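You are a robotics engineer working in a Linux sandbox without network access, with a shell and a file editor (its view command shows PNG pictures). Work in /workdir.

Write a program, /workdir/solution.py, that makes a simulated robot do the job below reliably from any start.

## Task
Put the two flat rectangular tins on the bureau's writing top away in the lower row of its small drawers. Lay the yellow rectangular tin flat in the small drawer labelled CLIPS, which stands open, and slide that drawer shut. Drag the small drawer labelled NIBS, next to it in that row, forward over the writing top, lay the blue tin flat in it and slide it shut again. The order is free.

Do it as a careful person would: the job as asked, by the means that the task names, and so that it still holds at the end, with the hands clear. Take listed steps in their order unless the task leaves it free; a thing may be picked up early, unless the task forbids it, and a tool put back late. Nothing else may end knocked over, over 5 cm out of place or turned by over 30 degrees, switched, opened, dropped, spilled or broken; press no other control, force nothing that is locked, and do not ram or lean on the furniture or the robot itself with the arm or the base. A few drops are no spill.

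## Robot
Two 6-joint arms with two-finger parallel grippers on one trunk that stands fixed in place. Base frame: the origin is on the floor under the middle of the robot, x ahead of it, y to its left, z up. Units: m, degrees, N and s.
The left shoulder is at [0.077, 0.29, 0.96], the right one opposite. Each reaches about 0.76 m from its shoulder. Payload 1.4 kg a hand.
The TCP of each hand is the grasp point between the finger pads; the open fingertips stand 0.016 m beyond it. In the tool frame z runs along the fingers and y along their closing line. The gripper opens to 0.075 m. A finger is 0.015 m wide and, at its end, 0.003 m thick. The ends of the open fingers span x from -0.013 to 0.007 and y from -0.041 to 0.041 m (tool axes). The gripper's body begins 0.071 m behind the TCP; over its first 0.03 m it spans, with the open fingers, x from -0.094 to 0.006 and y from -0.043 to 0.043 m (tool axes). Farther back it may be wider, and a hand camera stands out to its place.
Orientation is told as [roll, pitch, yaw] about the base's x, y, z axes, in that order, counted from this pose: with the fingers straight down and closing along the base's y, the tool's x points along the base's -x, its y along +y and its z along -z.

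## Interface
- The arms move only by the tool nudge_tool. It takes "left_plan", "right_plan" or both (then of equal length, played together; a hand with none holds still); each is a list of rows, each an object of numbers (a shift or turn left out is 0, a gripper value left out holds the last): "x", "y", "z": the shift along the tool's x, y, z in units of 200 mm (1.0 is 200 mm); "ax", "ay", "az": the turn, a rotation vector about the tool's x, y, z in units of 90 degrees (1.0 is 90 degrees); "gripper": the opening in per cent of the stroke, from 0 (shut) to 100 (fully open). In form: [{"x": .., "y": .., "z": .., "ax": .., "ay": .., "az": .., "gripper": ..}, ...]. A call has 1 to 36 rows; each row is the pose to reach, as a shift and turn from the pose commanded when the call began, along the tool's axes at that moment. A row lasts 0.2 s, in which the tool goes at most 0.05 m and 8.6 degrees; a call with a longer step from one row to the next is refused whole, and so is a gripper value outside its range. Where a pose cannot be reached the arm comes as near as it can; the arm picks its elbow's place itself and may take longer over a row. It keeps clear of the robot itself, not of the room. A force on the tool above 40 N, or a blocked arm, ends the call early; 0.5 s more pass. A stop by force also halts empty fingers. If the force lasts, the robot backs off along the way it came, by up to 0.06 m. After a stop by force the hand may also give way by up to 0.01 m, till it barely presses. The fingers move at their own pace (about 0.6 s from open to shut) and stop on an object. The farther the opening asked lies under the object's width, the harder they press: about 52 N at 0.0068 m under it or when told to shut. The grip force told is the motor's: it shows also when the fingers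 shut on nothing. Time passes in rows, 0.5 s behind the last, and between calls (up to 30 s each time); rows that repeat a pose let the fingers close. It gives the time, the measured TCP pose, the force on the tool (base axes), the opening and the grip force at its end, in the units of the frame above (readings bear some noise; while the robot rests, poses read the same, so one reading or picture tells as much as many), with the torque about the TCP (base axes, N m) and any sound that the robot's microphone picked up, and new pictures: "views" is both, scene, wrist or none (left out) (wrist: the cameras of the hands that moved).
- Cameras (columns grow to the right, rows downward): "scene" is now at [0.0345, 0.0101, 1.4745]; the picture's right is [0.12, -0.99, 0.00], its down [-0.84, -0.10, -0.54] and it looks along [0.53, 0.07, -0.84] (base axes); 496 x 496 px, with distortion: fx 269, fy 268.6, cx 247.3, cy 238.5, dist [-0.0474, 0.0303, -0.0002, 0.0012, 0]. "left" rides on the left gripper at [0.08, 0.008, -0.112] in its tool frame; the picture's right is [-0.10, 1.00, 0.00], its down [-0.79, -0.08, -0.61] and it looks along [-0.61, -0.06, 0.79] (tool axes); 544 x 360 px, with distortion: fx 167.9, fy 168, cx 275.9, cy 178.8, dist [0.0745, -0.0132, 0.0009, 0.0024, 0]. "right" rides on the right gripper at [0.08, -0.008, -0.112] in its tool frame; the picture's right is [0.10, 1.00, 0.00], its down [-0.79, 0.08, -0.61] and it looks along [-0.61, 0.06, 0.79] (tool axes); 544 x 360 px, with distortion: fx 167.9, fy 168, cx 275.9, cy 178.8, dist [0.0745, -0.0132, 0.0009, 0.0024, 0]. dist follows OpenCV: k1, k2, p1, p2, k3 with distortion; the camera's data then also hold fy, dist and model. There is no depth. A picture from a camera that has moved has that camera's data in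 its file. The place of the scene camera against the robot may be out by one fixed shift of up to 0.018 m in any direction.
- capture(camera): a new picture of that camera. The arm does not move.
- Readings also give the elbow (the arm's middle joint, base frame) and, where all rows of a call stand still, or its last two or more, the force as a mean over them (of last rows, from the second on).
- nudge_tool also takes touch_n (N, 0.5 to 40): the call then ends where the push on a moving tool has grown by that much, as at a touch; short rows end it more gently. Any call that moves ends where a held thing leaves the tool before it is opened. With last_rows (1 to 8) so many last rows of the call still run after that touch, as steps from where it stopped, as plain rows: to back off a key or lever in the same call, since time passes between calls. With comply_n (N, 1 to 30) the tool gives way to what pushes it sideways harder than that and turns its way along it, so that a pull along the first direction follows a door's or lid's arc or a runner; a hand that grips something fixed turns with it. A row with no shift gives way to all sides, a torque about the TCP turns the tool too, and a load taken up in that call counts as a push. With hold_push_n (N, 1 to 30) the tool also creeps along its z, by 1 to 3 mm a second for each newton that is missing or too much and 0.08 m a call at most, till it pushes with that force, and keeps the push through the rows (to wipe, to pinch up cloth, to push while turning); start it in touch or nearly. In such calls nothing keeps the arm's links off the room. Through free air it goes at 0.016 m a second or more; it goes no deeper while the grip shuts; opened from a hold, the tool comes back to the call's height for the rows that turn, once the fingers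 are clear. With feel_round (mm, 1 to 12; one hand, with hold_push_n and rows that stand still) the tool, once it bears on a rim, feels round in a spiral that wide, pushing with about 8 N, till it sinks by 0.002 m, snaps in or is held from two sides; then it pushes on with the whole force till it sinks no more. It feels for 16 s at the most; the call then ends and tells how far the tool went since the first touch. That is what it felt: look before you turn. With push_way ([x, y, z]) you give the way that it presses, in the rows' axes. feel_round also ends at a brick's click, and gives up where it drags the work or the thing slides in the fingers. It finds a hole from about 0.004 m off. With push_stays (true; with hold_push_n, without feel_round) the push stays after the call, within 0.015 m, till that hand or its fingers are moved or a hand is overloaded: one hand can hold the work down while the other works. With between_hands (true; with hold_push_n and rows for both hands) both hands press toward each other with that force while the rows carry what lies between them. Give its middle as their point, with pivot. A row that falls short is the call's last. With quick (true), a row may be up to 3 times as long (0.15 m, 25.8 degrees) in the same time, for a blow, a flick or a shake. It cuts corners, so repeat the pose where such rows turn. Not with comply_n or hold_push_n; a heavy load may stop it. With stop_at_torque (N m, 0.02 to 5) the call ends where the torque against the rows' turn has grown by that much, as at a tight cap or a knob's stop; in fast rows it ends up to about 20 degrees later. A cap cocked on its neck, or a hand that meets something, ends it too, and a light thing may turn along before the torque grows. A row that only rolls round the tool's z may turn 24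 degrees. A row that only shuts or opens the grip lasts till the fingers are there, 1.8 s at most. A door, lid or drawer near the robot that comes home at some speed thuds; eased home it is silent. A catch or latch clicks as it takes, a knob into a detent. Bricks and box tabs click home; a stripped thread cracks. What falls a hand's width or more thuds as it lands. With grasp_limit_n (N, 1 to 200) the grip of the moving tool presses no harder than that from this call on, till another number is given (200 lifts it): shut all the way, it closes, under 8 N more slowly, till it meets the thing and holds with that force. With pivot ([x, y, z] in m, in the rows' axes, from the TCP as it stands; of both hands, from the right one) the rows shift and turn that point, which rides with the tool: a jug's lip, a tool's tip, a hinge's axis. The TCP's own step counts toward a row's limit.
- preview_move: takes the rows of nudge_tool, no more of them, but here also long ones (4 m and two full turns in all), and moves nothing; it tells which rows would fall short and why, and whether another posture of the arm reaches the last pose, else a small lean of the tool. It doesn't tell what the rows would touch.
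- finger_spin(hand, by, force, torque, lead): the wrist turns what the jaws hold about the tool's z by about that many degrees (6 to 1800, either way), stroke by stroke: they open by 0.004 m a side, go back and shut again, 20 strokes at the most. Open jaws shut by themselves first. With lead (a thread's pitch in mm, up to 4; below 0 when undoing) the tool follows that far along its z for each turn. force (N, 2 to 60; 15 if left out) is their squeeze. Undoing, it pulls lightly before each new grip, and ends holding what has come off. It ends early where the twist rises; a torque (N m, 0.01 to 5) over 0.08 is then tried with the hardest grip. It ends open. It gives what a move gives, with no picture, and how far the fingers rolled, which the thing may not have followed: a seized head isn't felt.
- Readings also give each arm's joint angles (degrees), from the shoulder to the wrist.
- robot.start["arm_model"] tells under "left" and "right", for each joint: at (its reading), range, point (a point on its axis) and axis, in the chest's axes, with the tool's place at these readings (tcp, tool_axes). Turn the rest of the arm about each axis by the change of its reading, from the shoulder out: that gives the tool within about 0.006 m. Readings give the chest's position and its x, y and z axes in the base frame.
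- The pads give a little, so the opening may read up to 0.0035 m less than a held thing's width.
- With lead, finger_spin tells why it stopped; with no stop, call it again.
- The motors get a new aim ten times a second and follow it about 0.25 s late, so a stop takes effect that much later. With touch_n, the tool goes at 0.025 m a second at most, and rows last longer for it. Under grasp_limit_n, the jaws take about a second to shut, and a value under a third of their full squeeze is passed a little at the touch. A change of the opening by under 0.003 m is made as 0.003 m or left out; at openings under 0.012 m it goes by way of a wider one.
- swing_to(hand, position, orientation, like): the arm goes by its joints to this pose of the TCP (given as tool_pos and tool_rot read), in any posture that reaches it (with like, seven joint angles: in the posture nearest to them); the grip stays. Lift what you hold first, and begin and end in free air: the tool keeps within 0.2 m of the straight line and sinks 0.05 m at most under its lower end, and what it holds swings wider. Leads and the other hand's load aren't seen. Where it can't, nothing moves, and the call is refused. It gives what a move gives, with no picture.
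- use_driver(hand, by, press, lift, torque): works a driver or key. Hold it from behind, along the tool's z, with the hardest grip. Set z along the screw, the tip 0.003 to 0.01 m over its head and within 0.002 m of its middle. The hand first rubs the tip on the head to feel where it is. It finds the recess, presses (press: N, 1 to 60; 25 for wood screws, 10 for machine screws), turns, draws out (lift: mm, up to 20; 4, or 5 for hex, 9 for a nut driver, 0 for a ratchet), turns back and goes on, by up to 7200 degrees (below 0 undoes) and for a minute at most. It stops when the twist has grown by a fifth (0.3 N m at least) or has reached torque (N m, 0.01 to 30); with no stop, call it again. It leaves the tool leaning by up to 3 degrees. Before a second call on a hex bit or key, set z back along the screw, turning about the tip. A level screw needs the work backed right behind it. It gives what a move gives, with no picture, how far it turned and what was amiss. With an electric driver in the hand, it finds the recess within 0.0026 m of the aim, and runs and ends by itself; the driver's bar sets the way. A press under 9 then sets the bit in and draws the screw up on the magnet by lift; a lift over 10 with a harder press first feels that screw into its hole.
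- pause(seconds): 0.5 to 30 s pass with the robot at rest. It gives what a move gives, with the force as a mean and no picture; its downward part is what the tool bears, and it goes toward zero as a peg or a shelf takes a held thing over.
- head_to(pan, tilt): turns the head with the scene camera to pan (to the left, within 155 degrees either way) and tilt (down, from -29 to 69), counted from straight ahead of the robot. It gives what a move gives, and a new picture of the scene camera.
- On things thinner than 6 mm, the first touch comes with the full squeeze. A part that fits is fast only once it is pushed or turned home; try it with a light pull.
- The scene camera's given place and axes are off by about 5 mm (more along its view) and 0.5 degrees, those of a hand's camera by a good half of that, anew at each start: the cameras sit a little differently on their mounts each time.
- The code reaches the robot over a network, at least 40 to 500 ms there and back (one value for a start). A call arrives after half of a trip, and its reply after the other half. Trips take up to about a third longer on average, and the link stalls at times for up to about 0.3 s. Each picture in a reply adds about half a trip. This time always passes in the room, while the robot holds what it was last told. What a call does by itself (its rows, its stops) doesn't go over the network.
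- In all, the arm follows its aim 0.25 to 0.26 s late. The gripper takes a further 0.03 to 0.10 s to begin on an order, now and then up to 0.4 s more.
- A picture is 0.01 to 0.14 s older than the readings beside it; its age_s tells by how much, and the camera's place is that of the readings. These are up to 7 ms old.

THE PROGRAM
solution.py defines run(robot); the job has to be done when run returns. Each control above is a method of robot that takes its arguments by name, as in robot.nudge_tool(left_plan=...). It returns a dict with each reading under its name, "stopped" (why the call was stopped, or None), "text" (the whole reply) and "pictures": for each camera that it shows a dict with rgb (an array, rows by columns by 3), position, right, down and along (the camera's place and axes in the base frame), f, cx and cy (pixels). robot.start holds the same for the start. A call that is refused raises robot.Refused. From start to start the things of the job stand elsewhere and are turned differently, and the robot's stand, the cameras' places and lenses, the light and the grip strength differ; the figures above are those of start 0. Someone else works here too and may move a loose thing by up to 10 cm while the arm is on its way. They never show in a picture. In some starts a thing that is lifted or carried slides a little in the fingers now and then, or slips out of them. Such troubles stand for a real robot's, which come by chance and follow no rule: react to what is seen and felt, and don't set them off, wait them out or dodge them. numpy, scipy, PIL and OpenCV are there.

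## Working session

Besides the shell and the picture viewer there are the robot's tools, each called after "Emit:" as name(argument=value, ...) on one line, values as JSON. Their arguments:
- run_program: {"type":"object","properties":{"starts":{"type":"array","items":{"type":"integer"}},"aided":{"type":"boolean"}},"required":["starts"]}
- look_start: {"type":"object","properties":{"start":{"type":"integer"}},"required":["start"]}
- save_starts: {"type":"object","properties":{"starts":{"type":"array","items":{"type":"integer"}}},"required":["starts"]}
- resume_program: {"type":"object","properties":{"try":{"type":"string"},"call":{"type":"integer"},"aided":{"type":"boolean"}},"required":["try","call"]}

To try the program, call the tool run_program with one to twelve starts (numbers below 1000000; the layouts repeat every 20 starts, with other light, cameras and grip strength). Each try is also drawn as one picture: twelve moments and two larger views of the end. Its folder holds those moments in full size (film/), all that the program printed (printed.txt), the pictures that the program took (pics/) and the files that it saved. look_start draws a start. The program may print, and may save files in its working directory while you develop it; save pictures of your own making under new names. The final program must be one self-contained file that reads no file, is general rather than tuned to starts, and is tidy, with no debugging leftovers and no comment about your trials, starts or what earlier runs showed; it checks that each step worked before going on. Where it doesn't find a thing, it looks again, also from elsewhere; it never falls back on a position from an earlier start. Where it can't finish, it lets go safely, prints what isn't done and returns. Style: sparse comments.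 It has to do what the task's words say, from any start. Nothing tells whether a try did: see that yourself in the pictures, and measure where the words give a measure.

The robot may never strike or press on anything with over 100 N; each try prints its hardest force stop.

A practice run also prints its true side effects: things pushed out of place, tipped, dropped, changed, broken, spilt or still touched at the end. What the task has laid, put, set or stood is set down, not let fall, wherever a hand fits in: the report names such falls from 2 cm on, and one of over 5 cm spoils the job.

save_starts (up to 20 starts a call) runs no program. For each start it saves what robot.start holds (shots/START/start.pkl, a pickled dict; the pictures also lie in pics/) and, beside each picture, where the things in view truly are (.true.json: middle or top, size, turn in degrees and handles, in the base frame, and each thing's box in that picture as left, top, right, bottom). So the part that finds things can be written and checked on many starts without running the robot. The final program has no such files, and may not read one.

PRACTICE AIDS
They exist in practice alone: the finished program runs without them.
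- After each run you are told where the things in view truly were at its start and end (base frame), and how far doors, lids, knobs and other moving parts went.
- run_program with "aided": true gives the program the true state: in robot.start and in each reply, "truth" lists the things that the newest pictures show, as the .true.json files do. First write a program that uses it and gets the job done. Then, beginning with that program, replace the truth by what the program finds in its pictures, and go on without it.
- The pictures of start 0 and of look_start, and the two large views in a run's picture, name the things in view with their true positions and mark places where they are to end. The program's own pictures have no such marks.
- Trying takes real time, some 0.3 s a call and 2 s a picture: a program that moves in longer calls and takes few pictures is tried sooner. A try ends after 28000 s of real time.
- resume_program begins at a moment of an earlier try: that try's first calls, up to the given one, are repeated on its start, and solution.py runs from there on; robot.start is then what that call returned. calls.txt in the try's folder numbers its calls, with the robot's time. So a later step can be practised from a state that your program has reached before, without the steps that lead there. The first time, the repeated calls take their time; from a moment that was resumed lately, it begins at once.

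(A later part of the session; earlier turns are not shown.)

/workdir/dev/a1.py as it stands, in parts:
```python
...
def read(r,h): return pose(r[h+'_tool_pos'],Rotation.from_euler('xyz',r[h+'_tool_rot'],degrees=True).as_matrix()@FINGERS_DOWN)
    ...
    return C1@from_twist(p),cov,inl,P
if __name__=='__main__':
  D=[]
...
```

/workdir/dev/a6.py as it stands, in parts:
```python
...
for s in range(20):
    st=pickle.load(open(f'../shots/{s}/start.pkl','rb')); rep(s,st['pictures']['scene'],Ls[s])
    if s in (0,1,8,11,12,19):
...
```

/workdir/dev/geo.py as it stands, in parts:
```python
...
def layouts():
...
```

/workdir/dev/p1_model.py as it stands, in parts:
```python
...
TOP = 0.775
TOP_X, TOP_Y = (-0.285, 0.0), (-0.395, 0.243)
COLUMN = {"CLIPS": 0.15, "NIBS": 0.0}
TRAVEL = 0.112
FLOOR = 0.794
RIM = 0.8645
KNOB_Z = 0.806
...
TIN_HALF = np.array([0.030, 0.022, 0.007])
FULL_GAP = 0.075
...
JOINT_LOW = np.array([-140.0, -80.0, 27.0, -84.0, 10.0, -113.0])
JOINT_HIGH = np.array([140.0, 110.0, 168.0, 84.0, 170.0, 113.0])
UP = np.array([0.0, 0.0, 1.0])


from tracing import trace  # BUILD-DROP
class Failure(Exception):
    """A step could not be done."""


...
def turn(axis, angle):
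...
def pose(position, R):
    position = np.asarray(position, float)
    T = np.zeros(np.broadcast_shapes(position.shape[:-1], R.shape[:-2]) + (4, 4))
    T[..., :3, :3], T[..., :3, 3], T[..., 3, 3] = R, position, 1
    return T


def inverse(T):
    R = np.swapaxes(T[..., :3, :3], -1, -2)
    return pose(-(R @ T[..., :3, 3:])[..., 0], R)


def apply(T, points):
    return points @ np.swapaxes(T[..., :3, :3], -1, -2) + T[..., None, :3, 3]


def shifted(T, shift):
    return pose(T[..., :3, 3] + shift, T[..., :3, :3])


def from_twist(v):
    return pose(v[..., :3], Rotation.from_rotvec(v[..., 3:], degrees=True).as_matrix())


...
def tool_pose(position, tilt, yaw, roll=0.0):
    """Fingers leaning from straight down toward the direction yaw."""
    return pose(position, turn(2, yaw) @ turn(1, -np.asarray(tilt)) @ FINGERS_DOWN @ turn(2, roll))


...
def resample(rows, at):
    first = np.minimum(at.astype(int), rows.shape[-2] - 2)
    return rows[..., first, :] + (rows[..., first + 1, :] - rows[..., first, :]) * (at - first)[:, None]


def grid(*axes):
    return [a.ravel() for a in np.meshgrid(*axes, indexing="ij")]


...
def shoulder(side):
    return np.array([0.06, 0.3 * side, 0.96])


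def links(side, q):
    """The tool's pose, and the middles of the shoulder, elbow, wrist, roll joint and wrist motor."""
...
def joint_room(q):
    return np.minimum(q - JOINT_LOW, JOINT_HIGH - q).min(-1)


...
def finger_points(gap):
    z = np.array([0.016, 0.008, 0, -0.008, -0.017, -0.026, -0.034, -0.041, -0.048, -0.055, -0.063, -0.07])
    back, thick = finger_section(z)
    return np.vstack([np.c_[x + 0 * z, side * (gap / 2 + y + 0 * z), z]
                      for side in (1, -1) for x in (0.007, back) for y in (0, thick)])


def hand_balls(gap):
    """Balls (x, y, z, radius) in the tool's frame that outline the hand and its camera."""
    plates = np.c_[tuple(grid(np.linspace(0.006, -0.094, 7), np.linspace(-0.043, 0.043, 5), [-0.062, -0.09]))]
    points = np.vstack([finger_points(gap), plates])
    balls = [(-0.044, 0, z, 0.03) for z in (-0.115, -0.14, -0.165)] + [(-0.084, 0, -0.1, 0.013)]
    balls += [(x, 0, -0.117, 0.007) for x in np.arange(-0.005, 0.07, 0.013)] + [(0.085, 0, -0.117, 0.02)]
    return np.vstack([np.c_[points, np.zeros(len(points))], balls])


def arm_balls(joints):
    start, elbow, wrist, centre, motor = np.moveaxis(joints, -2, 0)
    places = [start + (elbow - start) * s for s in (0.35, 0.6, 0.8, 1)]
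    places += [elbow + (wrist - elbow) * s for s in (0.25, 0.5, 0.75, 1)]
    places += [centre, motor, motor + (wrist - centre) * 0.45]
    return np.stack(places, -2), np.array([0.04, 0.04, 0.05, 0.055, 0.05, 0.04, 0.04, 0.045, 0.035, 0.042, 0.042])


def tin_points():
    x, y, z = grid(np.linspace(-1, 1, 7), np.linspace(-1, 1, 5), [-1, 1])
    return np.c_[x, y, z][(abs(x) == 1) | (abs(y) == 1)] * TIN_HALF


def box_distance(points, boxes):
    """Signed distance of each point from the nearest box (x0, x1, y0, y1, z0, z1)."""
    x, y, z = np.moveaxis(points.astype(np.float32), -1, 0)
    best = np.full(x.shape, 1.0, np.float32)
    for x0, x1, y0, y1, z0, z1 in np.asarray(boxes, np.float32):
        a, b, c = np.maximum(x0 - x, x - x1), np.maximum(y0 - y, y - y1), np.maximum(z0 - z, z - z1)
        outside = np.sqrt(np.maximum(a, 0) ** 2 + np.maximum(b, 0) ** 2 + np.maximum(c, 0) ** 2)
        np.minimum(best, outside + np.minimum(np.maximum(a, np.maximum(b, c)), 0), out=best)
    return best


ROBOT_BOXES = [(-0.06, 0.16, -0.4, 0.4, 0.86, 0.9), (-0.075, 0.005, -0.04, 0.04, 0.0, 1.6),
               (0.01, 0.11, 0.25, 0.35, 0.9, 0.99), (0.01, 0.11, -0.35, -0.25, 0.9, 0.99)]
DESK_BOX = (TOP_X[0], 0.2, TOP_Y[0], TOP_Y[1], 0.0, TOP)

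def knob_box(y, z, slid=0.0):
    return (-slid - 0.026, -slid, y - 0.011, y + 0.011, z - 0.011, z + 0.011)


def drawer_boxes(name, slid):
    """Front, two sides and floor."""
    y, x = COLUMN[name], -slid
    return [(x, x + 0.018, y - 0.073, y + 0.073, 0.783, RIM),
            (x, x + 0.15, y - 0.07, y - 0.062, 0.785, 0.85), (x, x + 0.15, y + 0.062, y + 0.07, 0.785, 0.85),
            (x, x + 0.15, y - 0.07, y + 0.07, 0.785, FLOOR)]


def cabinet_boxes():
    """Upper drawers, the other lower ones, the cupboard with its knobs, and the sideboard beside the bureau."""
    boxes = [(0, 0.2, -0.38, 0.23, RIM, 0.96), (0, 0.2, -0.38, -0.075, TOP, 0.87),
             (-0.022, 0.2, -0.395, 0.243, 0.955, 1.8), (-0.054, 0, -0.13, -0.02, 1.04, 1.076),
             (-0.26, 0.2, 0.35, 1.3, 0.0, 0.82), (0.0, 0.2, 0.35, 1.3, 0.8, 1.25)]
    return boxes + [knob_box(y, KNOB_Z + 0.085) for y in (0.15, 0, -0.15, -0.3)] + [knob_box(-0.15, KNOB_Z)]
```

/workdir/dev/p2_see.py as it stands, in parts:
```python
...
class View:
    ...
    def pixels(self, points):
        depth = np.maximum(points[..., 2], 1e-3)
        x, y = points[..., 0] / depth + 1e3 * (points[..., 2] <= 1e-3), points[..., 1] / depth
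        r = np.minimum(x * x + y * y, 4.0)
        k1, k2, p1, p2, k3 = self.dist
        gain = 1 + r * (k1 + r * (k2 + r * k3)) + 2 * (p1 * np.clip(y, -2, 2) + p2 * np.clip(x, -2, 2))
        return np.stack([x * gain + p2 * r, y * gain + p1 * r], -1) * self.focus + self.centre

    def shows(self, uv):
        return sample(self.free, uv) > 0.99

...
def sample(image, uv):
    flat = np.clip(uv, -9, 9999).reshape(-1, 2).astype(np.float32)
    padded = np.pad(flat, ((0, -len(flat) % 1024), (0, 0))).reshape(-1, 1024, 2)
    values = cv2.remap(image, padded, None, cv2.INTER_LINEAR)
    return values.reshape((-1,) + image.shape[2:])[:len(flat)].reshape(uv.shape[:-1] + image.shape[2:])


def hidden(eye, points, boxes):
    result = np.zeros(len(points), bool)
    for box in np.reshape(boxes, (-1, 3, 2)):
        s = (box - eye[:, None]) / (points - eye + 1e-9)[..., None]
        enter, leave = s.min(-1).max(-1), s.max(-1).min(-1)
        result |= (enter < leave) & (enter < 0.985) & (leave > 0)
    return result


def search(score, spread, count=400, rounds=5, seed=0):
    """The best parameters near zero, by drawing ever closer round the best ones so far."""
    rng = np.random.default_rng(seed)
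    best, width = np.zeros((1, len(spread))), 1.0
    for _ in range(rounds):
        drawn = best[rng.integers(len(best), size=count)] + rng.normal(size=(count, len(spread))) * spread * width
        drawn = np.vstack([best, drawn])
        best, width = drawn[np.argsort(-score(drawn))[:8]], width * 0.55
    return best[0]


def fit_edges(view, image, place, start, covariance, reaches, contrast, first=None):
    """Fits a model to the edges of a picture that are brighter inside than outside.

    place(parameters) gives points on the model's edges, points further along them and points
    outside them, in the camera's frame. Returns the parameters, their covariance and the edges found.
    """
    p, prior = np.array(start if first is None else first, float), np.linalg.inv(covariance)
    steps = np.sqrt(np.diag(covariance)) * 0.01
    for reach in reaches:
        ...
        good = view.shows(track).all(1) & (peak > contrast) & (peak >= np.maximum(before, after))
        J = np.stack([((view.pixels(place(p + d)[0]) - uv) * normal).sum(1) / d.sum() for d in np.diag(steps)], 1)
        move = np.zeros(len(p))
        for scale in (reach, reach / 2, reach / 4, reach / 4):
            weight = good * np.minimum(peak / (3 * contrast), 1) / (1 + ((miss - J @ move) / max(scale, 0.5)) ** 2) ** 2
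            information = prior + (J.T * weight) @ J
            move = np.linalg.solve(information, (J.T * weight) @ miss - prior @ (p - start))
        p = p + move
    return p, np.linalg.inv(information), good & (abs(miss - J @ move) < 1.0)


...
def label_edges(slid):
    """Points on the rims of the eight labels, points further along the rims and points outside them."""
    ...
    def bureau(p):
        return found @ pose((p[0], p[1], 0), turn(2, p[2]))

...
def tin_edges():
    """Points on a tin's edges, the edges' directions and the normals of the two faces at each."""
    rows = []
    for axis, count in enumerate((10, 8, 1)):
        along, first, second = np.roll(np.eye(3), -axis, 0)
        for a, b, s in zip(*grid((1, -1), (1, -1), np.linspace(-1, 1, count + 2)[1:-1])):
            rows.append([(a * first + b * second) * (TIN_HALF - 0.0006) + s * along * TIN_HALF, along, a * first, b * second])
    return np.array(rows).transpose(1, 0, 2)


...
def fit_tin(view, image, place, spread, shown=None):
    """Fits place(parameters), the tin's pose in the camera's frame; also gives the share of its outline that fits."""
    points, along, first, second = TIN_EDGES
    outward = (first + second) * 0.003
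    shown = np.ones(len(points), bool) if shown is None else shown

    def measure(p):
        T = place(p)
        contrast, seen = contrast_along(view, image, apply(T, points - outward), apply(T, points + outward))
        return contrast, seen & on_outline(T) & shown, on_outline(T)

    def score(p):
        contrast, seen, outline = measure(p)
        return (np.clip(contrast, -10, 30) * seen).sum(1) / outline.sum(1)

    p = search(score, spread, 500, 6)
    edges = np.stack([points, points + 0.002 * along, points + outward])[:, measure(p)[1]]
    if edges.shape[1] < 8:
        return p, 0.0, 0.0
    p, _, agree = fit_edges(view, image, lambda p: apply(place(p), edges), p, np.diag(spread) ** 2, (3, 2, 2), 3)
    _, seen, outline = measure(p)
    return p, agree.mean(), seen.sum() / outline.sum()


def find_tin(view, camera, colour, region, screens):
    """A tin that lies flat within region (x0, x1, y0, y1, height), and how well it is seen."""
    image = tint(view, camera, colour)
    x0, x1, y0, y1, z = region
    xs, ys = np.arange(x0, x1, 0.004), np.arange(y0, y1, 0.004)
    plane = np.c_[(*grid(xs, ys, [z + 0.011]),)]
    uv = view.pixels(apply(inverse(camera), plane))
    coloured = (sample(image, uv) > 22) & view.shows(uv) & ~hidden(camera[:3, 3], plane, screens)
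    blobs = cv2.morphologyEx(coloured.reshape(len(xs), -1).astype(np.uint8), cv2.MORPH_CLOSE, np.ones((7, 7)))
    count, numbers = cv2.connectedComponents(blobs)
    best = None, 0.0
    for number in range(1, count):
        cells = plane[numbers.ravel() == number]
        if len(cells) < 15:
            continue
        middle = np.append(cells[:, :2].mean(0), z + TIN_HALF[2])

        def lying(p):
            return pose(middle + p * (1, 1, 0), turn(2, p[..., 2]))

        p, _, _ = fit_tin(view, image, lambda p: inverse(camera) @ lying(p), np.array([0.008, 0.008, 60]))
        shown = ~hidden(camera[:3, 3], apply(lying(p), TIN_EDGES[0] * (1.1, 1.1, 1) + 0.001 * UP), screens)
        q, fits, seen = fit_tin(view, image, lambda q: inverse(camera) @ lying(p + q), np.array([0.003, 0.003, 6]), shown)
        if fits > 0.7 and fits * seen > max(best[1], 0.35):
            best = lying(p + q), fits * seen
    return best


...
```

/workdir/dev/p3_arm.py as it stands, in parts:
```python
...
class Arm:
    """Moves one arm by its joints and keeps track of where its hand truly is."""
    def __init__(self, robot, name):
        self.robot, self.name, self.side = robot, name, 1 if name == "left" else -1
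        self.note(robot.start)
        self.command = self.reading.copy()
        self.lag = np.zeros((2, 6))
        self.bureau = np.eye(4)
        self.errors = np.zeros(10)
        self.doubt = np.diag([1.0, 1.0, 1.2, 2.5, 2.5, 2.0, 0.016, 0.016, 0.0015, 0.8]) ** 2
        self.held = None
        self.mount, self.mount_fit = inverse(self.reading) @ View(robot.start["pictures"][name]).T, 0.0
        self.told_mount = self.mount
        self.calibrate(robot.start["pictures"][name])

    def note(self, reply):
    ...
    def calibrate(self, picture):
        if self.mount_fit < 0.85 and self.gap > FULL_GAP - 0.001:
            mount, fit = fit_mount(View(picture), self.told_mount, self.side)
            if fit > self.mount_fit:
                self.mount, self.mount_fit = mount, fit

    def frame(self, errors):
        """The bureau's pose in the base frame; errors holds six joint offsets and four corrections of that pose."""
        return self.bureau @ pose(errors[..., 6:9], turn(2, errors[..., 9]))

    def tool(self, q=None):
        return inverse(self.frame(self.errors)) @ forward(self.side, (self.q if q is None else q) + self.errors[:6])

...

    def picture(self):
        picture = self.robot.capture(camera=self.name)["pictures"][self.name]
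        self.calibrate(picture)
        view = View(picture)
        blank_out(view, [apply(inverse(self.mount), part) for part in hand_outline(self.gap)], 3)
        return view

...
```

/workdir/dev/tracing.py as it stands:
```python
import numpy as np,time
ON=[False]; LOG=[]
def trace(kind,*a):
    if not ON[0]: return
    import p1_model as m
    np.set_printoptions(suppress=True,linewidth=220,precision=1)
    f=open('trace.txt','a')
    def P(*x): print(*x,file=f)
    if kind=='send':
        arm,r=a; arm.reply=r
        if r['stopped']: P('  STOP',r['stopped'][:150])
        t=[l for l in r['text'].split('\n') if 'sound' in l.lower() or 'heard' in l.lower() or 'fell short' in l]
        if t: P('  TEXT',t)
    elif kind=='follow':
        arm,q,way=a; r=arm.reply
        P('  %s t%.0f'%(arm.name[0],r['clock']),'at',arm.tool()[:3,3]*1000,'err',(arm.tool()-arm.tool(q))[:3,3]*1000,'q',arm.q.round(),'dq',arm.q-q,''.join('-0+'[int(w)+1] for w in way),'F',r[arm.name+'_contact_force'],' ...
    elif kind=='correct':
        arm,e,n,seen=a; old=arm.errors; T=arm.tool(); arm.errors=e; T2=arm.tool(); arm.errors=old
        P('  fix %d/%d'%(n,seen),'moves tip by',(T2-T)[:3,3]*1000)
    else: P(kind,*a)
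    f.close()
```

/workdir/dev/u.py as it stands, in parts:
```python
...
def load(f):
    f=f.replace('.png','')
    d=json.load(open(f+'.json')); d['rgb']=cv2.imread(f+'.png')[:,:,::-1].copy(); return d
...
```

```bash
cd /workdir/dev && python3 - <<'E'
s=open('p2_see.py').read()
s=s.replace("(TIN_HALF - 0.0006)","(TIN_HALF - 0.0015)")
s=s.replace("reaches, contrast, first=None):","reaches, contrast, first=None, within=1.0):")
s=s.replace("(abs(miss - J @ move) < 1.0)","(abs(miss - J @ move) < within)")
s=s.replace("""    p, _, agree = fit_edges(view, image, lambda p: apply(place(p), edges), p, np.diag(spread) ** 2, (3, 2, 2), 3)
""","""    millimetre = 0.001 * view.focus[0] / max(place(p)[2, 3], 0.07)
    p, _, agree = fit_edges(view, image, lambda p: apply(place(p), edges), p, np.diag(spread) ** 2, (4, 3, 3), 3,
                            within=0.7 + millimetre)
""")
a=s.index("    coloured = (sample(image, uv) > 22)"); b=s.index("        def lying(p):")
s=s[:a]+'''    shown = view.shows(uv) & ~hidden(camera[:3, 3], plane, screens)
    flat = (np.clip(sample(image, uv), 0, 45) * shown).reshape(len(xs), -1)
    heat = (cv2.GaussianBlur(flat, (0, 0), 3.5) - 0.7 * cv2.GaussianBlur(flat, (0, 0), 10)).ravel()
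    best = None, 0.0
    for _ in range(4):
        if heat.max() < 5:
            break
        middle = np.append(plane[heat.argmax(), :2], z + TIN_HALF[2])
        heat[np.linalg.norm(plane - middle, axis=1) < 0.04] = 0

'''+s[b:]
s=s.replace("np.array([0.008, 0.008, 60])","np.array([0.011, 0.011, 60])")
open('p2_see.py','w').write(s)
E
python3 a7.py | cut -c1-110
```

```text
0 [np.float64(0.97), np.float64(1.0)]
  l 1 [-2.3 -2.2  4.5]          -    0.0 | -                           | 0.82 [ 0.1 -2.8] 0.5        1.3s
  l 1 [-2.4 -0.3  1.5]          -      - | 0.87 [ 0.4 -0.4] 1.5        | 0.89 [ 2.3 -3.9] -0.7       1.2s
  l 1 [ 1.2  0.3 -0.1]          -      - | -                           | 1.00 [ 0.7 -1.2] -0.2       1.3s
  l 1 [-0.8 -1.4  0.5]      111.8    0.2 | 0.89 [0.9 0.8] 0.6          | -                           1.3s
  l 1 [-0.4  1.  -0.7]          -      - | 0.89 [-1.  -0.3] 0.8        | 0.97 [ 0.7 -2.7] -0.9       1.2s
  l 1 [ 0.5 -1.6  2. ]      111.2      - | 0.89 [0.  1.5] -0.1         | 0.97 [-0. -1.] -1.5         1.3s
  l 1 [ 0.7  2.5 -2.6]          -      - | 0.82 [  86.7 -325.9] 12.6   | 0.76 [-0.9 -2.3] -3.1       1.2s
  l 1 [0.5 0.1 0.7]             -      - | 0.87 [  94.7 -334.9] 37.6   | 0.97 [ 2.  -3.8] -1.6       1.2s
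  r 1 [-4.3  0.1  1.1]          -      - | -                           | 1.00 [0.1 0.2] -0.4         1.3s
  r 1 [-0.9  0.9 -0.4]      111.9    0.0 | 0.87 [-0.3 -1. ] 0.2        | -                           1.2s
  r 1 [ 2.6 -3.8 -0.8]      112.0      - | -                           | -                           0.5s
  r 1 [-0.6  1.2 -0.2]          -      - | 1.00 [-1.1 -0.6] -0.4       | -                           0.9s
  r 1 [-0.2  3.2  2. ]      111.8      - | 0.92 [ 0.1 -0.5] 0.4        | 0.72 [2.5 0.4] 0.5          1.1s
  r 1 [ 1.5 -3.9 -0.2]      111.6      - | 0.92 [-0.1 -0.5] 0.7        | 0.56 [ 0.4 -0.3] 0.5        1.1s
  r 1 [-1.4  1.6 -0.7]      111.7      - | 0.71 [0.9 0.7] 0.3          | -                           0.8s
  r 1 [0.4 0.8 1.4]         112.1      - | 0.92 [-0.1 -1.2] 0.3        | 1.00 [ 0.1 -0.6] 0.2        1.2s
1 [np.float64(0.83), np.float64(0.83)]
  r 1 [-2.9  4.7 -1.3]      111.9      - | 0.37 [1.6 0.5] -1.9         | -                           0.7s
  r 1 [ 0.8 -1.1  2.6]      112.2      - | 0.92 [ 0.4 -0.8] -1.1       | -                           0.8s
  r 1 [-0.3 -0.9 -0.1]      111.8      - | 0.53 [ 1.6 -1.7] 0.6        | -                           0.9s
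  r 1 [0.3 0.2 0. ]             -      - | 1.00 [0.5 0.1] -0.1         | -                           0.9s
  r 1 [ 0.1 -0.1  0.1]      111.9    0.2 | 0.43 [ 2.  -0.5] -0.9       | -                           0.9s
  r 1 [-0.6  1.8 -0.7]      111.9      - | -                           | 0.50 [0.7 0.3] -1.3         1.0s
  r 1 [ 0.6 -2.  -0.4]      111.8    0.2 | 0.79 [43.  92.9] 69.9       | -                           1.0s
  r 1 [-0.2  1.5 -0.6]      112.0      - | -                           | -                           1.0s
  r 1 [ 0.7 -2.3  0.1]      111.9   -0.3 | -                           | -                           0.6s
  r 1 [ 0.9 -0.4  0.9]      112.0    0.0 | 0.92 [ 1.2 -2.4] -0.3       | -                           0.8s
  r 1 [-1.   2.1 -0.4]          -      - | -                           | 0.77 [1.7 0.6] 0.7          1.0s
  r 1 [ 0.8 -1.5  0.5]      112.0      - | 0.92 [ 0.9 -1.7] -0.2       | 0.40 [0.5 0.8] -0.6         1.0s
  r 1 [-0.9  2.9 -1.5]      111.9      - | -                           | 0.51 [1.6 1. ] -1.5         0.9s
  r 1 [-0.8 -1.6 -0.6]      112.2      - | -                           | 0.53 [ 1.7 -0.7] -1.1       1.3s
8 [np.float64(0.97), np.float64(0.98)]
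  r 1 [-15.5 -10.7 -13.5]   111.9      - | -                           | -                           0.4s
  r 1 [-0.2  1.8  2. ]          -      - | 0.84 [ 0.2 -1.7] 0.0        | 0.80 [ 0.2 -1. ] 0.6        1.1s
  r 1 [ 3.4 -0.6 -0.1]      112.1   -0.2 | 0.74 [ 0.1 -0.9] 0.3        | -                           0.9s
  r 1 [-0.8 -0.  -1.2]      112.1      - | 0.87 [-0.  -1.3] 0.1        | 1.00 [-0.2 -1.2] 0.0        1.2s
  r 1 [0.7 0.7 2. ]             -      - | 0.85 [-0.7 -0.5] 0.1        | 1.00 [-0.4 -1.3] -0.1       1.1s
  r 1 [-1.9  0.8 -0.1]          -      - | 0.84 [ 1.2 -2. ] 0.5        | 0.43 [ 2.7 -1.6] -0.7       1.3s
  r 1 [ 1.1 -0.3 -2.2]      112.2      - | 0.38 [10.  -4.4] 89.5       | -                           0.7s
  r 1 [-0.9 -0.1 -0.2]      111.7   -0.5 | 0.92 [-0.1 -1.5] -0.5       | 0.69 [ 1.  -1.5] 0.5        1.1s
  r 1 [1.6 0.3 1.5]         112.4      - | -                           | -                           0.7s
  r 1 [-1.6  0.7 -0.6]      112.0   -0.4 | 0.59 [ 0.2 -1.2] -0.1       | -                           1.0s
  r 1 [ 2.8 -0.5  2.6]      112.6      - | 0.67 [-1.1 -1.3] 0.4        | 1.00 [-0.5 -0. ] -0.4       0.9s
  r 1 [-3.4  0.3 -3.3]      111.9      - | -                           | -                           0.4s
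  r 1 [-0.7 -0.2 -0.4]      111.8   -0.3 | -                           | -                           1.1s
  r 1 [0.8 0.2 0.7]             -      - | 0.79 [-1.7 -0.8] -0.3       | 1.00 [-0.5 -0.8] 0.1        1.1s
11 [np.float64(1.0), np.float64(0.84)]
  l 1 [-21.1 -33.8   0.7]   111.7      - | -                           | 0.74 [ 2.5 -0.5] -1.5       1.0s
  l 1 [-2.2 -2.4  0. ]      110.8      - | 0.63 [2.3 0.3] -1.3         | 0.82 [ 2.8 -0.6] -0.8       1.3s
  l 1 [2.  1.9 0.4]             -      - | -                           | -                           1.2s
  l 1 [ 0.6 -0.6 -0.2]      111.4      - | 0.42 [ 1.4 -0.3] 0.9        | 0.95 [ 1.4 -1.3] -1.0       1.2s
  l 1 [-0.4  0.7 -1. ]          -      - | -                           | 1.00 [1.1 0.1] 0.4          1.2s
  l 1 [-0.2 -1.1  0.2]      111.7      - | -                           | 1.00 [1.2 0.5] -0.3         1.0s
  l 1 [ 1.3  2.1 -0.8]          -   -0.1 | -                           | 0.43 [ 0.8 -0.4] -0.2       1.2s
  l 1 [-1.2 -2.1 -0.3]          -    0.1 | -                           | -                           1.2s
  r 1 [-19.2 -38.3  -5.6]   111.6      - | 0.54 [2.2 0.4] -4.7         | 1.00 [1.  0.2] 0.2          1.0s
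  r 1 [-1.4  1.9 -0.2]      111.8      - | -                           | -                           0.7s
  r 1 [-0.3 -1.2 -2.4]      111.7      - | -                           | -                           0.8s
  r 1 [-1.   0.5  0.1]      111.7   -0.3 | 0.92 [ 0.7 -2.1] 0.7        | -                           1.1s
  r 1 [ 0.7 -0.9 -0. ]      112.0      - | -                           | -                           0.7s
  r 1 [1.  0.9 1.4]         112.1      - | 0.71 [ 182.7 -399.1] 53.1   | 1.00 [0.7 0.3] -0.7         0.9s
  r 1 [-0.  -0.1 -0.3]      111.7      - | -                           | -                           0.8s
  r 1 [-0.7  0.7 -0.7]          -      - | 0.82 [-0.6 -0.8] 2.2        | 1.00 [ 1.  -0.6] -0.3       1.1s
12 [np.float64(1.0), np.float64(0.97)]
  l 1 [-4.2  0.6  8.6]          -    0.0 | -                           | -                           0.8s
  l 1 [ 0.5 -1.3  0.2]      111.7      - | 0.95 [0.9 1.6] -0.4         | 1.00 [ 0.2 -0.3] -0.3       1.2s
  l 1 [-1.1 -1.8 -0.4]          -      - | 0.89 [-0.8 -0.3] -1.5       | 1.00 [ 1.3 -0.1] 0.2        1.2s
  l 1 [ 1.8  3.5 -0.9]          -      - | 0.74 [ 113.1 -421.9] -68.6  | 0.95 [ 1.8 -0.2] 0.2        1.2s
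  l 1 [-2.1 -1.  -2.3]          -      - | -                           | 0.77 [ 0.5 -1.3] -0.5       1.3s
  l 1 [-0.1 -0.8  2.5]          -      - | 0.79 [ 108.4 -420.1] -89.7  | 1.00 [1.8 0.4] -0.0         1.2s
  l 1 [ 0.5  1.8 -1.2]          -      - | -                           | 0.55 [ 1.8 -0.9] -0.1       1.2s
  l 1 [-1.7 -3.3  1.2]          -      - | 0.43 [ 1.6 -0.5] -0.2       | 0.59 [ 1.9 -2. ] 1.2        1.2s
  r 1 [-3.3 -4.3  2.5]      111.9      - | 0.66 [1. 0.] -0.8           | -                           0.7s
  r 1 [-0.9  1.2  4.1]      112.0   -0.0 | -                           | -                           0.8s
  r 1 [ 0.5 -0.8  0.7]      111.9      - | 0.89 [ 0.2 -1.2] -0.6       | -                           0.7s
  r 1 [-0.1  1.1  1. ]          -      - | 0.55 [-0.8 -2.6] -2.0       | 0.97 [ 0.6 -2.2] -0.4       1.0s
  r 1 [ 0.7 -4.  -4. ]      111.9      - | 0.45 [0.8 0.5] -0.1         | -                           0.9s
  r 1 [-0.6  3.2  0.4]      112.1      - | -                           | -                           0.2s
  r 0 [0. 0. 0.]                -      - | 0.74 [-22.8 -11.3] -2.0     | 0.67 [-15.2  -1.9] 2.1      1.1s
  r 1 [ -6.6  -2.6 -17.6]       -      - | -                           | -                           1.1s
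19 [np.float64(1.0), np.float64(0.97)]
  r 1 [-19.7 -11.1  -5.9]   111.9    0.2 | -                           | -                           0.8s
  r 1 [ 3.2 -1.7  0.3]      112.6      - | 0.82 [-0.2 -0.5] -0.0       | 0.79 [-1.1  1.6] -0.2       1.2s
  r 1 [-1.9  0.4 -0.7]      111.5      - | 0.79 [ 0.7 -1. ] -0.1       | 0.82 [-0.5  0.9] -0.2       1.1s
  r 1 [ 1.2  0.  -0.5]      112.0      - | 0.87 [ 0.1 -0.9] -0.7       | 0.79 [-1.2  0.5] -0.3       1.2s
  r 1 [ 1.1 -0.6  0. ]      111.8      - | 0.87 [ 0.5 -1. ] 0.7        | -                           1.0s
  r 1 [-0.7  0.8  0.8]      111.7   -0.3 | 0.82 [ 0.7 -1.6] -2.0       | 0.87 [-0.3  0.5] 0.7        1.2s
  r 0 [0. 0. 0.]                -      - | -                           | 0.84 [ 4.1 17.4] -2.5       1.1s
  r 1 [0.3 1.9 0.7]             -      - | 0.84 [0.1 0.1] -1.2         | 0.82 [-1.4  1.7] 0.8        1.3s
  r 1 [-0.1 -1.4 -0.5]          -    0.2 | 0.84 [ 1.3 -2.8] 0.6        | 0.82 [0.  0.2] 0.1          1.2s
  r 1 [ 2.  -0.9 -0.1]      112.1      - | -                           | -                           0.4s
  r 1 [-0.2  0.2 -1. ]      111.8      - | 0.75 [ 0.6 -0.3] 0.7        | -                           0.7s
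  r 1 [-1.3  1.5  0.4]      111.8      - | -                           | -                           1.1s
  r 1 [ 2.1 -0.4  0.6]      112.1      - | -                           | -                           0.5s
  r 1 [-1.4 -0.1 -0.6]      110.6      - | 0.84 [ 1.5 -0.1] -0.3       | 0.87 [0.5 1.8] 0.0          1.2s
```

```bash
cd /workdir/dev && python3 - <<'E'
s=open('p2_see.py').read()
s=s.replace('''    result = np.zeros(len(points), bool)
    for box in np.reshape(boxes, (-1, 3, 2)):
        s = (box - eye[:, None]) / (points - eye + 1e-9)[..., None]
''','''    eye = eye[..., None, :]
    result = np.zeros((points - eye).shape[:-1], bool)
    for box in np.reshape(boxes, (-1, 3, 2)):
        s = (box - eye[..., None]) / (points - eye + 1e-9)[..., None]
''')
s=s.replace('''        if fits > 0.7 and fits * seen > max(best[1], 0.35):
            best = lying(p + q), fits * seen
''','''        tin = lying(p + q)
        uv = view.pixels(apply(inverse(camera) @ tin, tin_points() * 0.85))
        coloured = (sample(image, uv) > 22)[view.shows(uv)].sum() > 10
        if coloured and fits > 0.7 and fits * seen > max(best[1], 0.35) and detail(camera, tin[None, :3, 3], UP) > 2.5:
            best = tin, fits * seen
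''')
s=s.replace('''def search(score''','''def detail(camera, points, normal):
    """Grows with the number of pixels that a patch at each point takes up."""
    sight = camera[..., None, :3, 3] - points
    return np.maximum(sight @ normal, 0) / np.linalg.norm(sight, axis=-1) ** 3


def search(score''')
open('p2_see.py','w').write(s)
s=open('p1_model.py').read()
a=s.index("def box_distance"); b=s.index("ROBOT_BOXES")
s=s[:a]+'''def box_distance(points, boxes):
    """Signed distance of each point from the nearest box (x0, x1, y0, y1, z0, z1), up to 0.12."""
    x, y, z = (np.array(c, np.float32) for c in np.moveaxis(points, -1, 0))
    boxes = np.array(boxes, np.float32).reshape(-1, 6)
    low, high = np.array([(c.min(), c.max()) for c in (x, y, z)]).T
    best = np.full(x.shape, 0.12, np.float32)
    for x0, x1, y0, y1, z0, z1 in boxes[((boxes[:, ::2] < high + 0.12) & (boxes[:, 1::2] > low - 0.12)).all(1)]:
        a, b, c = np.maximum(x0 - x, x - x1), np.maximum(y0 - y, y - y1), np.maximum(z0 - z, z - z1)
        outside = np.sqrt(np.maximum(a, 0) ** 2 + np.maximum(b, 0) ** 2 + np.maximum(c, 0) ** 2)
        np.minimum(best, outside + np.minimum(np.maximum(a, np.maximum(b, c)), 0), out=best)
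    return best


'''+s[b:]
s=s.replace('''    return np.vstack([np.c_[x + 0 * z, side * (gap / 2 + y + 0 * z), z]
                      for side in (1, -1) for x in (0.007, back) for y in (0, thick)])''','''    return np.vstack([np.c_[0.007 + (back - 0.007) * across, side * (gap / 2 + thick * outer), z]
                      for side in (1, -1) for across in (0, 0.5, 1) for outer in (0, 1)])''')
a=s.index("def hand_balls"); b=s.index("def arm_balls")
s=s[:a]+'''def hand_balls():
    """Middles and radii of balls in the tool's frame that outline the hand's body and its camera."""
    balls = [(x, y, z, 0) for x, y, z in zip(*grid(np.linspace(0.006, -0.094, 6), np.linspace(-0.043, 0.043, 5), [-0.064]))]
    balls += [(x, y, -0.09, 0) for x, y in zip(*grid([0.006, -0.044, -0.094], [-0.043, 0.043]))]
    balls += [(-0.044, 0, z, 0.03) for z in (-0.115, -0.14, -0.165)] + [(-0.084, 0, -0.1, 0.013)]
    balls += [(x, 0, -0.117, 0.007) for x in np.arange(-0.005, 0.07, 0.013)]
    balls += [(0.085, y, -0.117, 0.017) for y in (-0.008, 0.008)]
    return np.array(balls)[:, :3], np.array(balls)[:, 3]


'''+s[b:]
s=s.replace('''def drawer_boxes(name, slid):
    """Front, two sides and floor."""''','''def drawer_boxes(name, slid):
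    """Front, two sides and knob."""''').replace("""            (x, x + 0.15, y - 0.07, y + 0.07, 0.785, FLOOR)]""","""            knob_box(y, KNOB_Z, slid)]""")
s=s.replace('''def from_twist(v):''','''def nudged(T, change):
    """Shifted by the first three numbers and leaned forward by the fourth."""
    return pose(T[..., :3, 3] + change[..., :3], T[..., :3, :3] @ turn(1, -change[..., 3]))


def from_twist(v):''')
open('p1_model.py','w').write(s)
E
cat > p4_plan.py <<'E'
from p3_arm import *  # BUILD-DROP


# ---------------------------------------------------------------- planning

class Desk:
    """What is known of the drawers and the tins, in the bureau's frame."""

    def __init__(self):
        self.slid = {"CLIPS": TRAVEL, "NIBS": 0.0}
        self.tins = {}

    def changed(self, **slid):
        other = Desk()
        other.slid, other.tins = {**self.slid, **slid}, dict(self.tins)
        return other

    def drawers(self, without=None):
        return [box for name, slid in self.slid.items() if name != without for box in drawer_boxes(name, slid)]

    def screens(self, without=None):
        return self.drawers(without) + CABINET_BOXES[:3]

    def floors(self):
        return [DESK_BOX] + [(-slid, 0.05, COLUMN[name] - 0.07, COLUMN[name] + 0.07, TOP, FLOOR)
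                             for name, slid in self.slid.items()]

    def obstacles(self, without=None):
        boxes = CABINET_BOXES + self.drawers(without) + [OTHER_THINGS_BOX]
        for colour, tin in self.tins.items():
            if colour != without:
                corners = apply(tin, TIN_POINTS)
                boxes.append(tuple(np.c_[corners.min(0), corners.max(0)].ravel()))
        return boxes


def clearance(arm, q, desk, gap, held=None, without=None, may_rest=False):
    """The least room round the arm; with may_rest, fingers and tin may touch what they would stand on."""
    T, joints = links(arm.side, q + arm.errors[:6])
    to_bureau = inverse(arm.frame(arm.errors))
    obstacles, floors = desk.obstacles(without), desk.floors()
    tips = finger_points(gap) if held is None else np.vstack([finger_points(gap), apply(held, TIN_POINTS)])
    room = box_distance(apply(to_bureau @ T, tips), obstacles if may_rest else obstacles + floors).min(-1)
    for middles, radii in ((apply(T, HAND_BALLS[0]), HAND_BALLS[1] + 0.003), arm_balls(joints)):
        room = np.minimum(room, (box_distance(apply(to_bureau, middles), obstacles + floors) - radii).min(-1))
    own = box_distance(apply(T, np.vstack([tips[::12], HAND_BALLS[0][-14:]])), ROBOT_BOXES).min(-1) - 0.03
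    return np.minimum(np.minimum(room, own), 0.03 + 0.01 * (joint_room(q) - 3))


def reach_yaw(arm, point):
    """The direction from the arm's shoulder to a point, in the bureau's frame."""
    way = np.asarray(point) - apply(inverse(arm.frame(arm.errors)), shoulder(arm.side)[None])[0]
    return np.degrees(np.arctan2(way[1], way[0]))


def route(arm, desk, goal, gap, held=None, without=None, margin=0.02):
    """Joint poses that lead to goal, clear of everything."""
    ends = np.array([arm.q, goal])
    T = arm.tool(ends)
    end_room = clearance(arm, ends, desk, gap, held, without)
    at = np.r_[np.arange(8) / 8, 1 + np.arange(18) / 18, 2 + np.arange(9) / 8]

    def corners(p):
        vias = np.clip(arm.joints(nudged(T, p.reshape(-1, 2, 4))), np.minimum(JOINT_LOW, ends.min(0)), JOINT_HIGH)
        return np.stack([ends[0] + 0 * vias[:, 0], vias[:, 0], vias[:, 1], goal + 0 * vias[:, 0]], 1)

    def lack(p):
        Q = resample(corners(p), at)
        steps = np.linalg.norm(np.diff(arm.tool(Q)[..., :3, 3], axis=1), axis=-1)
        gone = np.pad(np.cumsum(steps, 1), ((0, 0), (1, 0)))
        wanted = np.minimum(np.minimum(end_room[0] + 0.2 * gone, end_room[1] + 0.2 * (gone[:, -1:] - gone)), margin)
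        room = clearance(arm, Q, desk, gap, held, without)
        return np.maximum(wanted - room, 0), gone[:, -1], room.min(1)

    def score(p):
        short, length, _ = lack(p + lift)
        return -(20 * short.max(1) + 40 * short.mean(1) + length)

    if lack(np.zeros(8))[0].max() < 0.002:
        return goal[None]
    for seed, height in enumerate((0.03, 0.08, 0.14)):
        lift = np.array([-0.5 * height, 0, height, 0] * 2)
        p = search(score, np.array([0.025, 0.02, 0.03, 6] * 2), 50, 5, seed) + lift
        if lack(p)[2][0] > min(end_room.min(), 0.5 * margin) - 0.003:
            return corners(p)[0, 1:]
    raise Failure("no free way for the %s arm" % arm.name)


def lookout(arm, desk, probes, normal, margin, seed):
    """A joint pose from which the hand's camera sees the probes and the labels well."""
    rng = np.random.default_rng(seed)
    places = rng.uniform((-0.42, -0.15, 0.86), (-0.05, 0.26, 1.06), (4000, 3))
    yaw = np.clip(reach_yaw(arm, probes.mean(0)), -45, 45)
    T = tool_pose(places, *rng.uniform((5, yaw - 45, -80), (70, yaw + 45, 80), (4000, 3)).T)
    q = arm.joints(T)
    q = q[joint_room(q) > 8][:1200]
    q = q[clearance(arm, q, desk, FULL_GAP) > min(margin, 0.06)]
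    camera = arm.tool(q) @ arm.mount

    def sight(points, facing, enough):
        seen = arm.lens.shows(arm.lens.pixels(apply(inverse(camera), points)))
        seen &= ~hidden(camera[:, :3, 3], points, desk.screens())
        return (seen * np.sqrt(np.minimum(detail(camera, points, facing) / enough, 1))).mean(1)

    labels = sight(label_edges(list(desk.slid.values()))[0, ::5], np.array([-1.0, 0, 0]), 10)
    score = sight(probes, normal, 10) + np.minimum(labels, 0.4) - 0.0012 * abs(q - arm.q).max(1)
    if not len(q):
        raise Failure("the %s hand has no place to look from" % arm.name)
    return q[np.argmax(score + rng.normal(0, 0.08 * min(seed, 1), len(q)))]


def grasp(side, tilt, along):
    """The tool's pose on a flat tin, in its frame: heading along side quarter turns, tips just off the top."""
    T = tool_pose(np.zeros(3), tilt, 90.0 * np.asarray(side))
    corner = turn(2, 90.0 * np.asarray(side))[..., 0] * np.asarray(along)[..., None] + (0.001 - TIN_HALF[2]) * UP
    return shifted(T, corner - T[..., :3, :3] @ (0.007, 0, 0.016))


def grip_width(side):
    return 2 * TIN_HALF[1 - side % 2]


def open_width(side):
    return min(grip_width(side) + 0.022, FULL_GAP)


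def backed(T, height):
    """Drawn back along the fingers until it is so much higher."""
    return shifted(T, T[..., :3, 2] * (height / np.minimum(T[..., 2:3, 2], -0.5)))


def grasp_room(arm, desk, colour, T, side):
    """The clearance of grasp poses together with the way down to them."""
    q = arm.joints(np.stack([backed(T, h) for h in (0, 0.02, HOVER)]))
    room = np.where(joint_room(q).min(0) > 2, 1.0, -1.0)
    if (room > 0).any():
        room[room > 0] = clearance(arm, q[:, room > 0], desk, open_width(side), without=colour, may_rest=True).min(0)
    return room


def grasps(arm, desk, colour, tin):
    """All (side, tilt, along, clearance) with which the arm can take a tin."""
    found = []
    for side in range(4):
        tilt, along = grid(np.arange(5, 55, 5.0), FAR_END[side % 2] - np.array([0, 0.01, 0.02, 0.028]))
        room = grasp_room(arm, desk, colour, tin @ grasp(side, tilt, along), side)
        found += [(side, t, a, r) for t, a, r in zip(tilt, along, room) if r > 0.003]
    return found


def laying(arm, desk, name, held, width):
    """The tool's pose that brings a held tin lowest into a drawer, and how far its middle then still has to sink."""
    aim = np.array([-0.045, COLUMN[name], 0])
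    yaw = np.clip(reach_yaw(arm, aim), -25, 25)
    lowest = np.vstack([apply(held, TIN_POINTS), finger_points(width)[::12]])

    def poses(p):
        T = tool_pose(aim + np.clip(p[..., :3], -0.04, 0.04) * (1, 1, 0), 50 + p[..., 3], yaw + p[..., 4], p[..., 5])
        return shifted(T, (FLOOR - apply(T, lowest)[..., 2].min(-1) + np.maximum(p[..., 2], 0))[..., None] * UP)

    def cost(p):
        T = poses(p)
        q, tin = arm.joints(T), T @ held
        room = clearance(arm, q, desk, width + RELEASE, held, may_rest=True)
        short = np.maximum(0.006 - room, 0) + 0.001 * np.maximum(8 - joint_room(q), 0) / 4
        steep = 0.002 * np.maximum(np.degrees(np.arccos(np.minimum(abs(tin[..., 2, 2]), 1))) - 48, 0)
        sink = tin[..., 2, 3] - FLOOR - TIN_HALF[2]
        return sink + 0.5 * np.maximum(p[..., 2], 0) + 6 * short + steep + 0.03 * abs(T[..., 2, 1]) - 0.1 * room, sink, room

    p = search(lambda p: -cost(p)[0], np.array([0.014, 0.012, 0.01, 10, 10, 6]), 200, 8)
    _, sink, room = cost(p)
    return poses(p), sink if room > 0.002 else np.inf


def way_in(arm, desk, goal, held, width):
    """The tool's poses above the drawer and halfway down to goal."""
    def poses(p):
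        middle, above = np.moveaxis(nudged(goal, p.reshape(-1, 2, 4)), 1, 0)
        rise = (RIM + 0.012 - apply(above @ held, TIN_POINTS)[..., 2].min(-1))[:, None] * UP
        return np.stack([shifted(above, rise), shifted(middle, rise / 2), goal + 0 * above], 1)

    spread = np.array([0.008, 0.004, 0.003, 5, 0.014, 0.008, 0, 8])

    def score(p):
        Q = resample(arm.joints(poses(p)), np.linspace(0, 1.9, 12))
        room = np.minimum(clearance(arm, Q, desk, width + RELEASE, held, may_rest=True), 0.016)
        return room.min(1) + room.mean(1) - 0.0002 * ((p / (spread + 1e-9)) ** 2).sum(1)

    return poses(search(score, spread, 80, 5))[0, :2]


def on_knob(name, slid, p):
    """The tool pinching a knob, swung round its axis by p[0] and away from it by p[1]."""
    R = turn(0, p[..., 0]) @ tool_pose(np.zeros(3), 60 - p[..., 1], 0)[..., :3, :3] @ turn(0, np.clip(p[..., 2], -8, 8))
    return pose((-slid - 0.019, COLUMN[name], KNOB_Z) - R @ (-0.003, 0, 0.004), R)


def on_front(name, slid, p):
    """The shut fingertips against a drawer's front."""
    T = tool_pose(np.zeros(3), 60 + p[..., 2], p[..., 3], p[..., 4])
    tips = apply(T, finger_points(0))
    place = np.stack([-slid - tips[..., 0].max(-1), COLUMN[name] + np.clip(p[..., 0], -0.052, 0.052),
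                      0.83 + np.clip(p[..., 1], -0.02, 0.02)], -1)
    return shifted(T, place - T[..., :3, 2] * (0, 0.016, 0.016))


def handling(arm, desk, name, hold, spread, gap):
    """The best parameters of hold (on_knob or on_front) for a drawer's whole travel, and their clearance."""
    def room(p):
        result = 1.0
        for slid in np.linspace(0, TRAVEL + 0.025, 5):
            T = hold(name, slid, p)
            q = arm.joints(T)
            result = np.minimum(result, clearance(arm, q, desk, gap, without=name))
            parts = drawer_boxes(name, slid)[:1] if hold is on_knob else drawer_boxes(name, slid)[3:]
            tips = box_distance(apply(T, finger_points(gap)), parts).min(-1)
            result = np.minimum(result, tips + 0.008 * (hold is on_knob))
        return result

    def score(p):
        shut = hold(name, 0, p)
        ease = np.minimum(joint_room(arm.joints(shut)), 20)
        return np.minimum(room(p), 0.015) + 0.0003 * ease + 0.015 * shut[..., 0, 2]

    p = search(score, np.array(spread, float), 100, 6)
    return p, float(room(p)), float(score(p))
E
python3 - <<'E'
s=open('/workdir/dev/p1_model.py').read()
s=s.replace('''UP = np.array([0.0, 0.0, 1.0])
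''','''UP = np.array([0.0, 0.0, 1.0])
PARKED = np.array([0.0, -45, 140, 25, 90, 0])

FAR_END = (0.013, 0.005)
HOVER = 0.04
RELEASE = 0.01
''')
a=s.index("def cabinet_boxes")
s=s[:a]+'''# The upper drawers, the other lower ones, the cupboard with its knobs, and the sideboard beside the bureau.
CABINET_BOXES = [(0, 0.2, -0.38, 0.23, RIM, 0.96), (0, 0.2, -0.38, -0.075, TOP, 0.87),
                 (-0.022, 0.2, -0.395, 0.243, 0.955, 1.8), (-0.054, 0, -0.13, -0.02, 1.04, 1.076),
                 (-0.26, 0.2, 0.35, 1.3, 0.0, 0.82), (0.0, 0.2, 0.35, 1.3, 0.8, 1.25), knob_box(-0.15, KNOB_Z)]
CABINET_BOXES += [knob_box(y, KNOB_Z + 0.085) for y in (0.15, 0, -0.15, -0.3)]
OTHER_THINGS_BOX = (TOP_X[0], 0, TOP_Y[0], -0.16, TOP, 0.81)
HAND_BALLS, TIN_POINTS = hand_balls(), tin_points()
'''
s=s.replace("(0.01, 0.11, 0.25, 0.35, 0.9, 0.99), (0.01, 0.11, -0.35, -0.25, 0.9, 0.99)]","(0.01, 0.11, 0.25, 0.35, 0.9, 0.99), (0.01, 0.11, -0.35, -0.25, 0.9, 0.99)]")
open('/workdir/dev/p1_model.py','w').write(s)
s=open('/workdir/dev/p3_arm.py').read()
s=s.replace("""        self.calibrate(robot.start["pictures"][name])
""","""        self.lens = self.masked(robot.start["pictures"][name])
""").replace("""    def picture(self):
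        picture = self.robot.capture(camera=self.name)["pictures"][self.name]
        self.calibrate(picture)
""","""    def picture(self):
        return self.masked(self.robot.capture(camera=self.name)["pictures"][self.name])

    def masked(self, picture):
        self.calibrate(picture)
""").replace("self.mount_fit < 0.85","self.mount_fit < 0.92")
open('/workdir/dev/p3_arm.py','w').write(s)
E
cat > b1.py <<'E'
import pickle,time,geo,sys
from p4_plan import *
np.set_printoptions(suppress=True,linewidth=200,precision=1)
Ls=geo.layouts()
class R: pass
def setup(s):
    rb=R(); rb.start=pickle.load(open(f'../shots/{s}/start.pkl','rb')); L=Ls[s]
    A=[Arm(rb,h) for h in('left','right')]
    for a in A: a.bureau=pose(L['O'],L['Rb']); a.q=PARKED
    d=Desk(); d.tins={c:pose(L['tins'][c[0]][0],turn(2,L['tins'][c[0]][1]+90)) for c in('yellow','blue')}
    return A,d
def desc(T): 
    z=T[:3,2]; return f'{T[:3,3]*1000} tilt {np.degrees(np.arccos(-z[2])):.0f} yaw {np.degrees(np.arctan2(z[1],z[0])):.0f} slope {np.degrees(np.arcsin(T[2,1])):.0f}'
if __name__=='__main__':
  for s in (0,2,12,15,5,11,1,7,8,19):
    A,d=setup(s); d.tins={}
    for name,dd in(('CLIPS',d),('NIBS',d.changed(CLIPS=0,NIBS=TRAVEL))):
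        for a in A:
            t=time.time(); r=[laying(a,dd,name,inverse(grasp(0,phi,FAR_END[0])),.044) for phi in(5,10,15,20,30,40)]; f=np.array([x[1] for x in r])
            if not np.isfinite(f.min()): continue
            T=r[f.argmin()][0]; held=inverse(grasp(0,(5,10,15,20,30,40)[f.argmin()],FAR_END[0])); W=way_in(a,dd,T,held,.044)
            Q=resample(a.joints(np.concatenate([W,T[None]])),np.linspace(0,2,30))
            print(s,name,a.name[0],f*1000,desc(T),'j3 %.0f'%a.joints(T)[2],'in %.1f'%(1000*clearance(a,Q,dd,.054,held,may_rest=True).min()),'%.1fs'%(time.time()-t))
E
python3 b1.py
```

```text
0 CLIPS l [22.5 24.1 21.1 22.2 27.9 29.8] [-25.4 148.3 841.1] tilt 61 yaw -6 slope -4 j3 35 in -6.7 0.5s
0 CLIPS r [44.  46.2 44.2  inf  inf  inf] [-59.  133.6 866. ] tilt 73 yaw 28 slope 8 j3 35 in 6.1 0.5s
0 NIBS r [27.6 25.2 26.3 29.1 29.  28.9] [-39.5 -12.7 846.1] tilt 57 yaw 11 slope 4 j3 35 in 6.0 0.5s
2 CLIPS r [20.4 20.  21.4 17.8 20.8 19.3] [-24.5 143.3 836.5] tilt 59 yaw 3 slope 2 j3 36 in 0.2 0.5s
2 NIBS r [18.2 17.6 14.7 13.4 10.4  4.2] [-31.8   1.8 816.9] tilt 48 yaw 0 slope 0 j3 35 in 3.6 0.6s
12 CLIPS l [34.5  inf 35.7 41.6 42.2 43.3] [-50.3 157.6 856.7] tilt 64 yaw -19 slope -7 j3 35 in 6.2 0.4s
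12 CLIPS r [32.4 34.5 33.7 32.4 35.4 38.7] [-36.2 141.  851.3] tilt 64 yaw 19 slope 6 j3 35 in 2.8 0.4s
12 NIBS r [18.7 18.1 18.6 21.  11.9 13. ] [-22.7  -3.2 827.9] tilt 55 yaw 4 slope -0 j3 35 in -2.2 0.5s
15 CLIPS l [19.2 17.7 18.4 17.1 11.4 11. ] [-25.7 157.5 824.3] tilt 53 yaw 2 slope -0 j3 35 in 1.5 0.4s
15 NIBS l [28.4 30.2 29.8 30.1 34.2  inf] [-51.7  12.8 850.2] tilt 56 yaw -18 slope -9 j3 35 in 6.0 0.5s
15 NIBS r [40. inf inf inf inf inf] [-57.2 -27.8 862.3] tilt 62 yaw 23 slope 3 j3 35 in 6.0 0.5s
5 CLIPS l [18.6 17.9 15.7 14.7 11.5 13.1] [-22.4 149.8 827.4] tilt 54 yaw -6 slope 0 j3 35 in -3.5 0.4s
5 CLIPS r [24.4 21.6 22.6 26.7 27.1 33.1] [-37.4 142.4 842.5] tilt 57 yaw 15 slope 5 j3 35 in 3.2 0.4s
5 NIBS l [43.   inf 41.8 39.2 46.9 47.5] [-47.2   5.5 858.2] tilt 68 yaw -27 slope -8 j3 35 in 1.5 0.5s
5 NIBS r [18.7 14.2 12.4 11.3 10.1  3. ] [-33.2  -3.3 815.5] tilt 45 yaw -1 slope -1 j3 44 in 2.7 0.5s
11 CLIPS l [18.2 14.  11.8 11.   7.8  3. ] [-32.4 146.1 815.5] tilt 46 yaw -0 slope -0 j3 63 in 3.5 0.4s
11 NIBS l [18.3 17.6 15.1 14.1 10.   5.7] [-29.4  -6.7 818.5] tilt 49 yaw -1 slope -0 j3 41 in 3.1 0.5s
11 NIBS r [32.3 33.6 34.3 35.2 35.2 39.8] [-54.3 -14.9 854.3] tilt 59 yaw 20 slope 9 j3 35 in 6.0 0.5s
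1 CLIPS r [18.6 13.7 12.1 11.4 10.  15.5] [-31.4 155.8 825.2] tilt 48 yaw 5 slope 3 j3 103 in 0.8 0.4s
1 NIBS r [18.1 14.7 12.8 13.4  8.9  3.2] [-32.9   2.7 815.7] tilt 46 yaw 1 slope 1 j3 115 in 3.1 0.5s
7 CLIPS r [18.4 13.6 12.3 12.1  9.4  8.4] [-22.9 148.7 821.8] tilt 53 yaw 9 slope 1 j3 75 in -3.8 0.4s
7 NIBS r [19.  13.6 12.3 11.2  8.9  2.9] [-32.7  -3.8 815.4] tilt 46 yaw -0 slope 0 j3 93 in 2.4 0.5s
8 CLIPS r [28.6 23.8 23.  21.6 28.7 42.2] [-36.2 165.1 839.9] tilt 60 yaw 32 slope 13 j3 35 in -0.1 0.4s
8 NIBS r [18.4 13.6 12.3 12.1  9.4  8.4] [-22.9  -1.3 821.8] tilt 53 yaw 9 slope 1 j3 84 in -5.5 0.5s
19 CLIPS r [23.9 29.  21.7 22.1 23.9 25.2] [-42.7 159.9 840.7] tilt 55 yaw 31 slope 13 j3 36 in -1.0 0.4s
19 NIBS r [18.4 13.6 12.3 12.1  9.4  8.4] [-22.9  -1.3 821.8] tilt 53 yaw 9 slope 1 j3 85 in -3.2 0.5s
```

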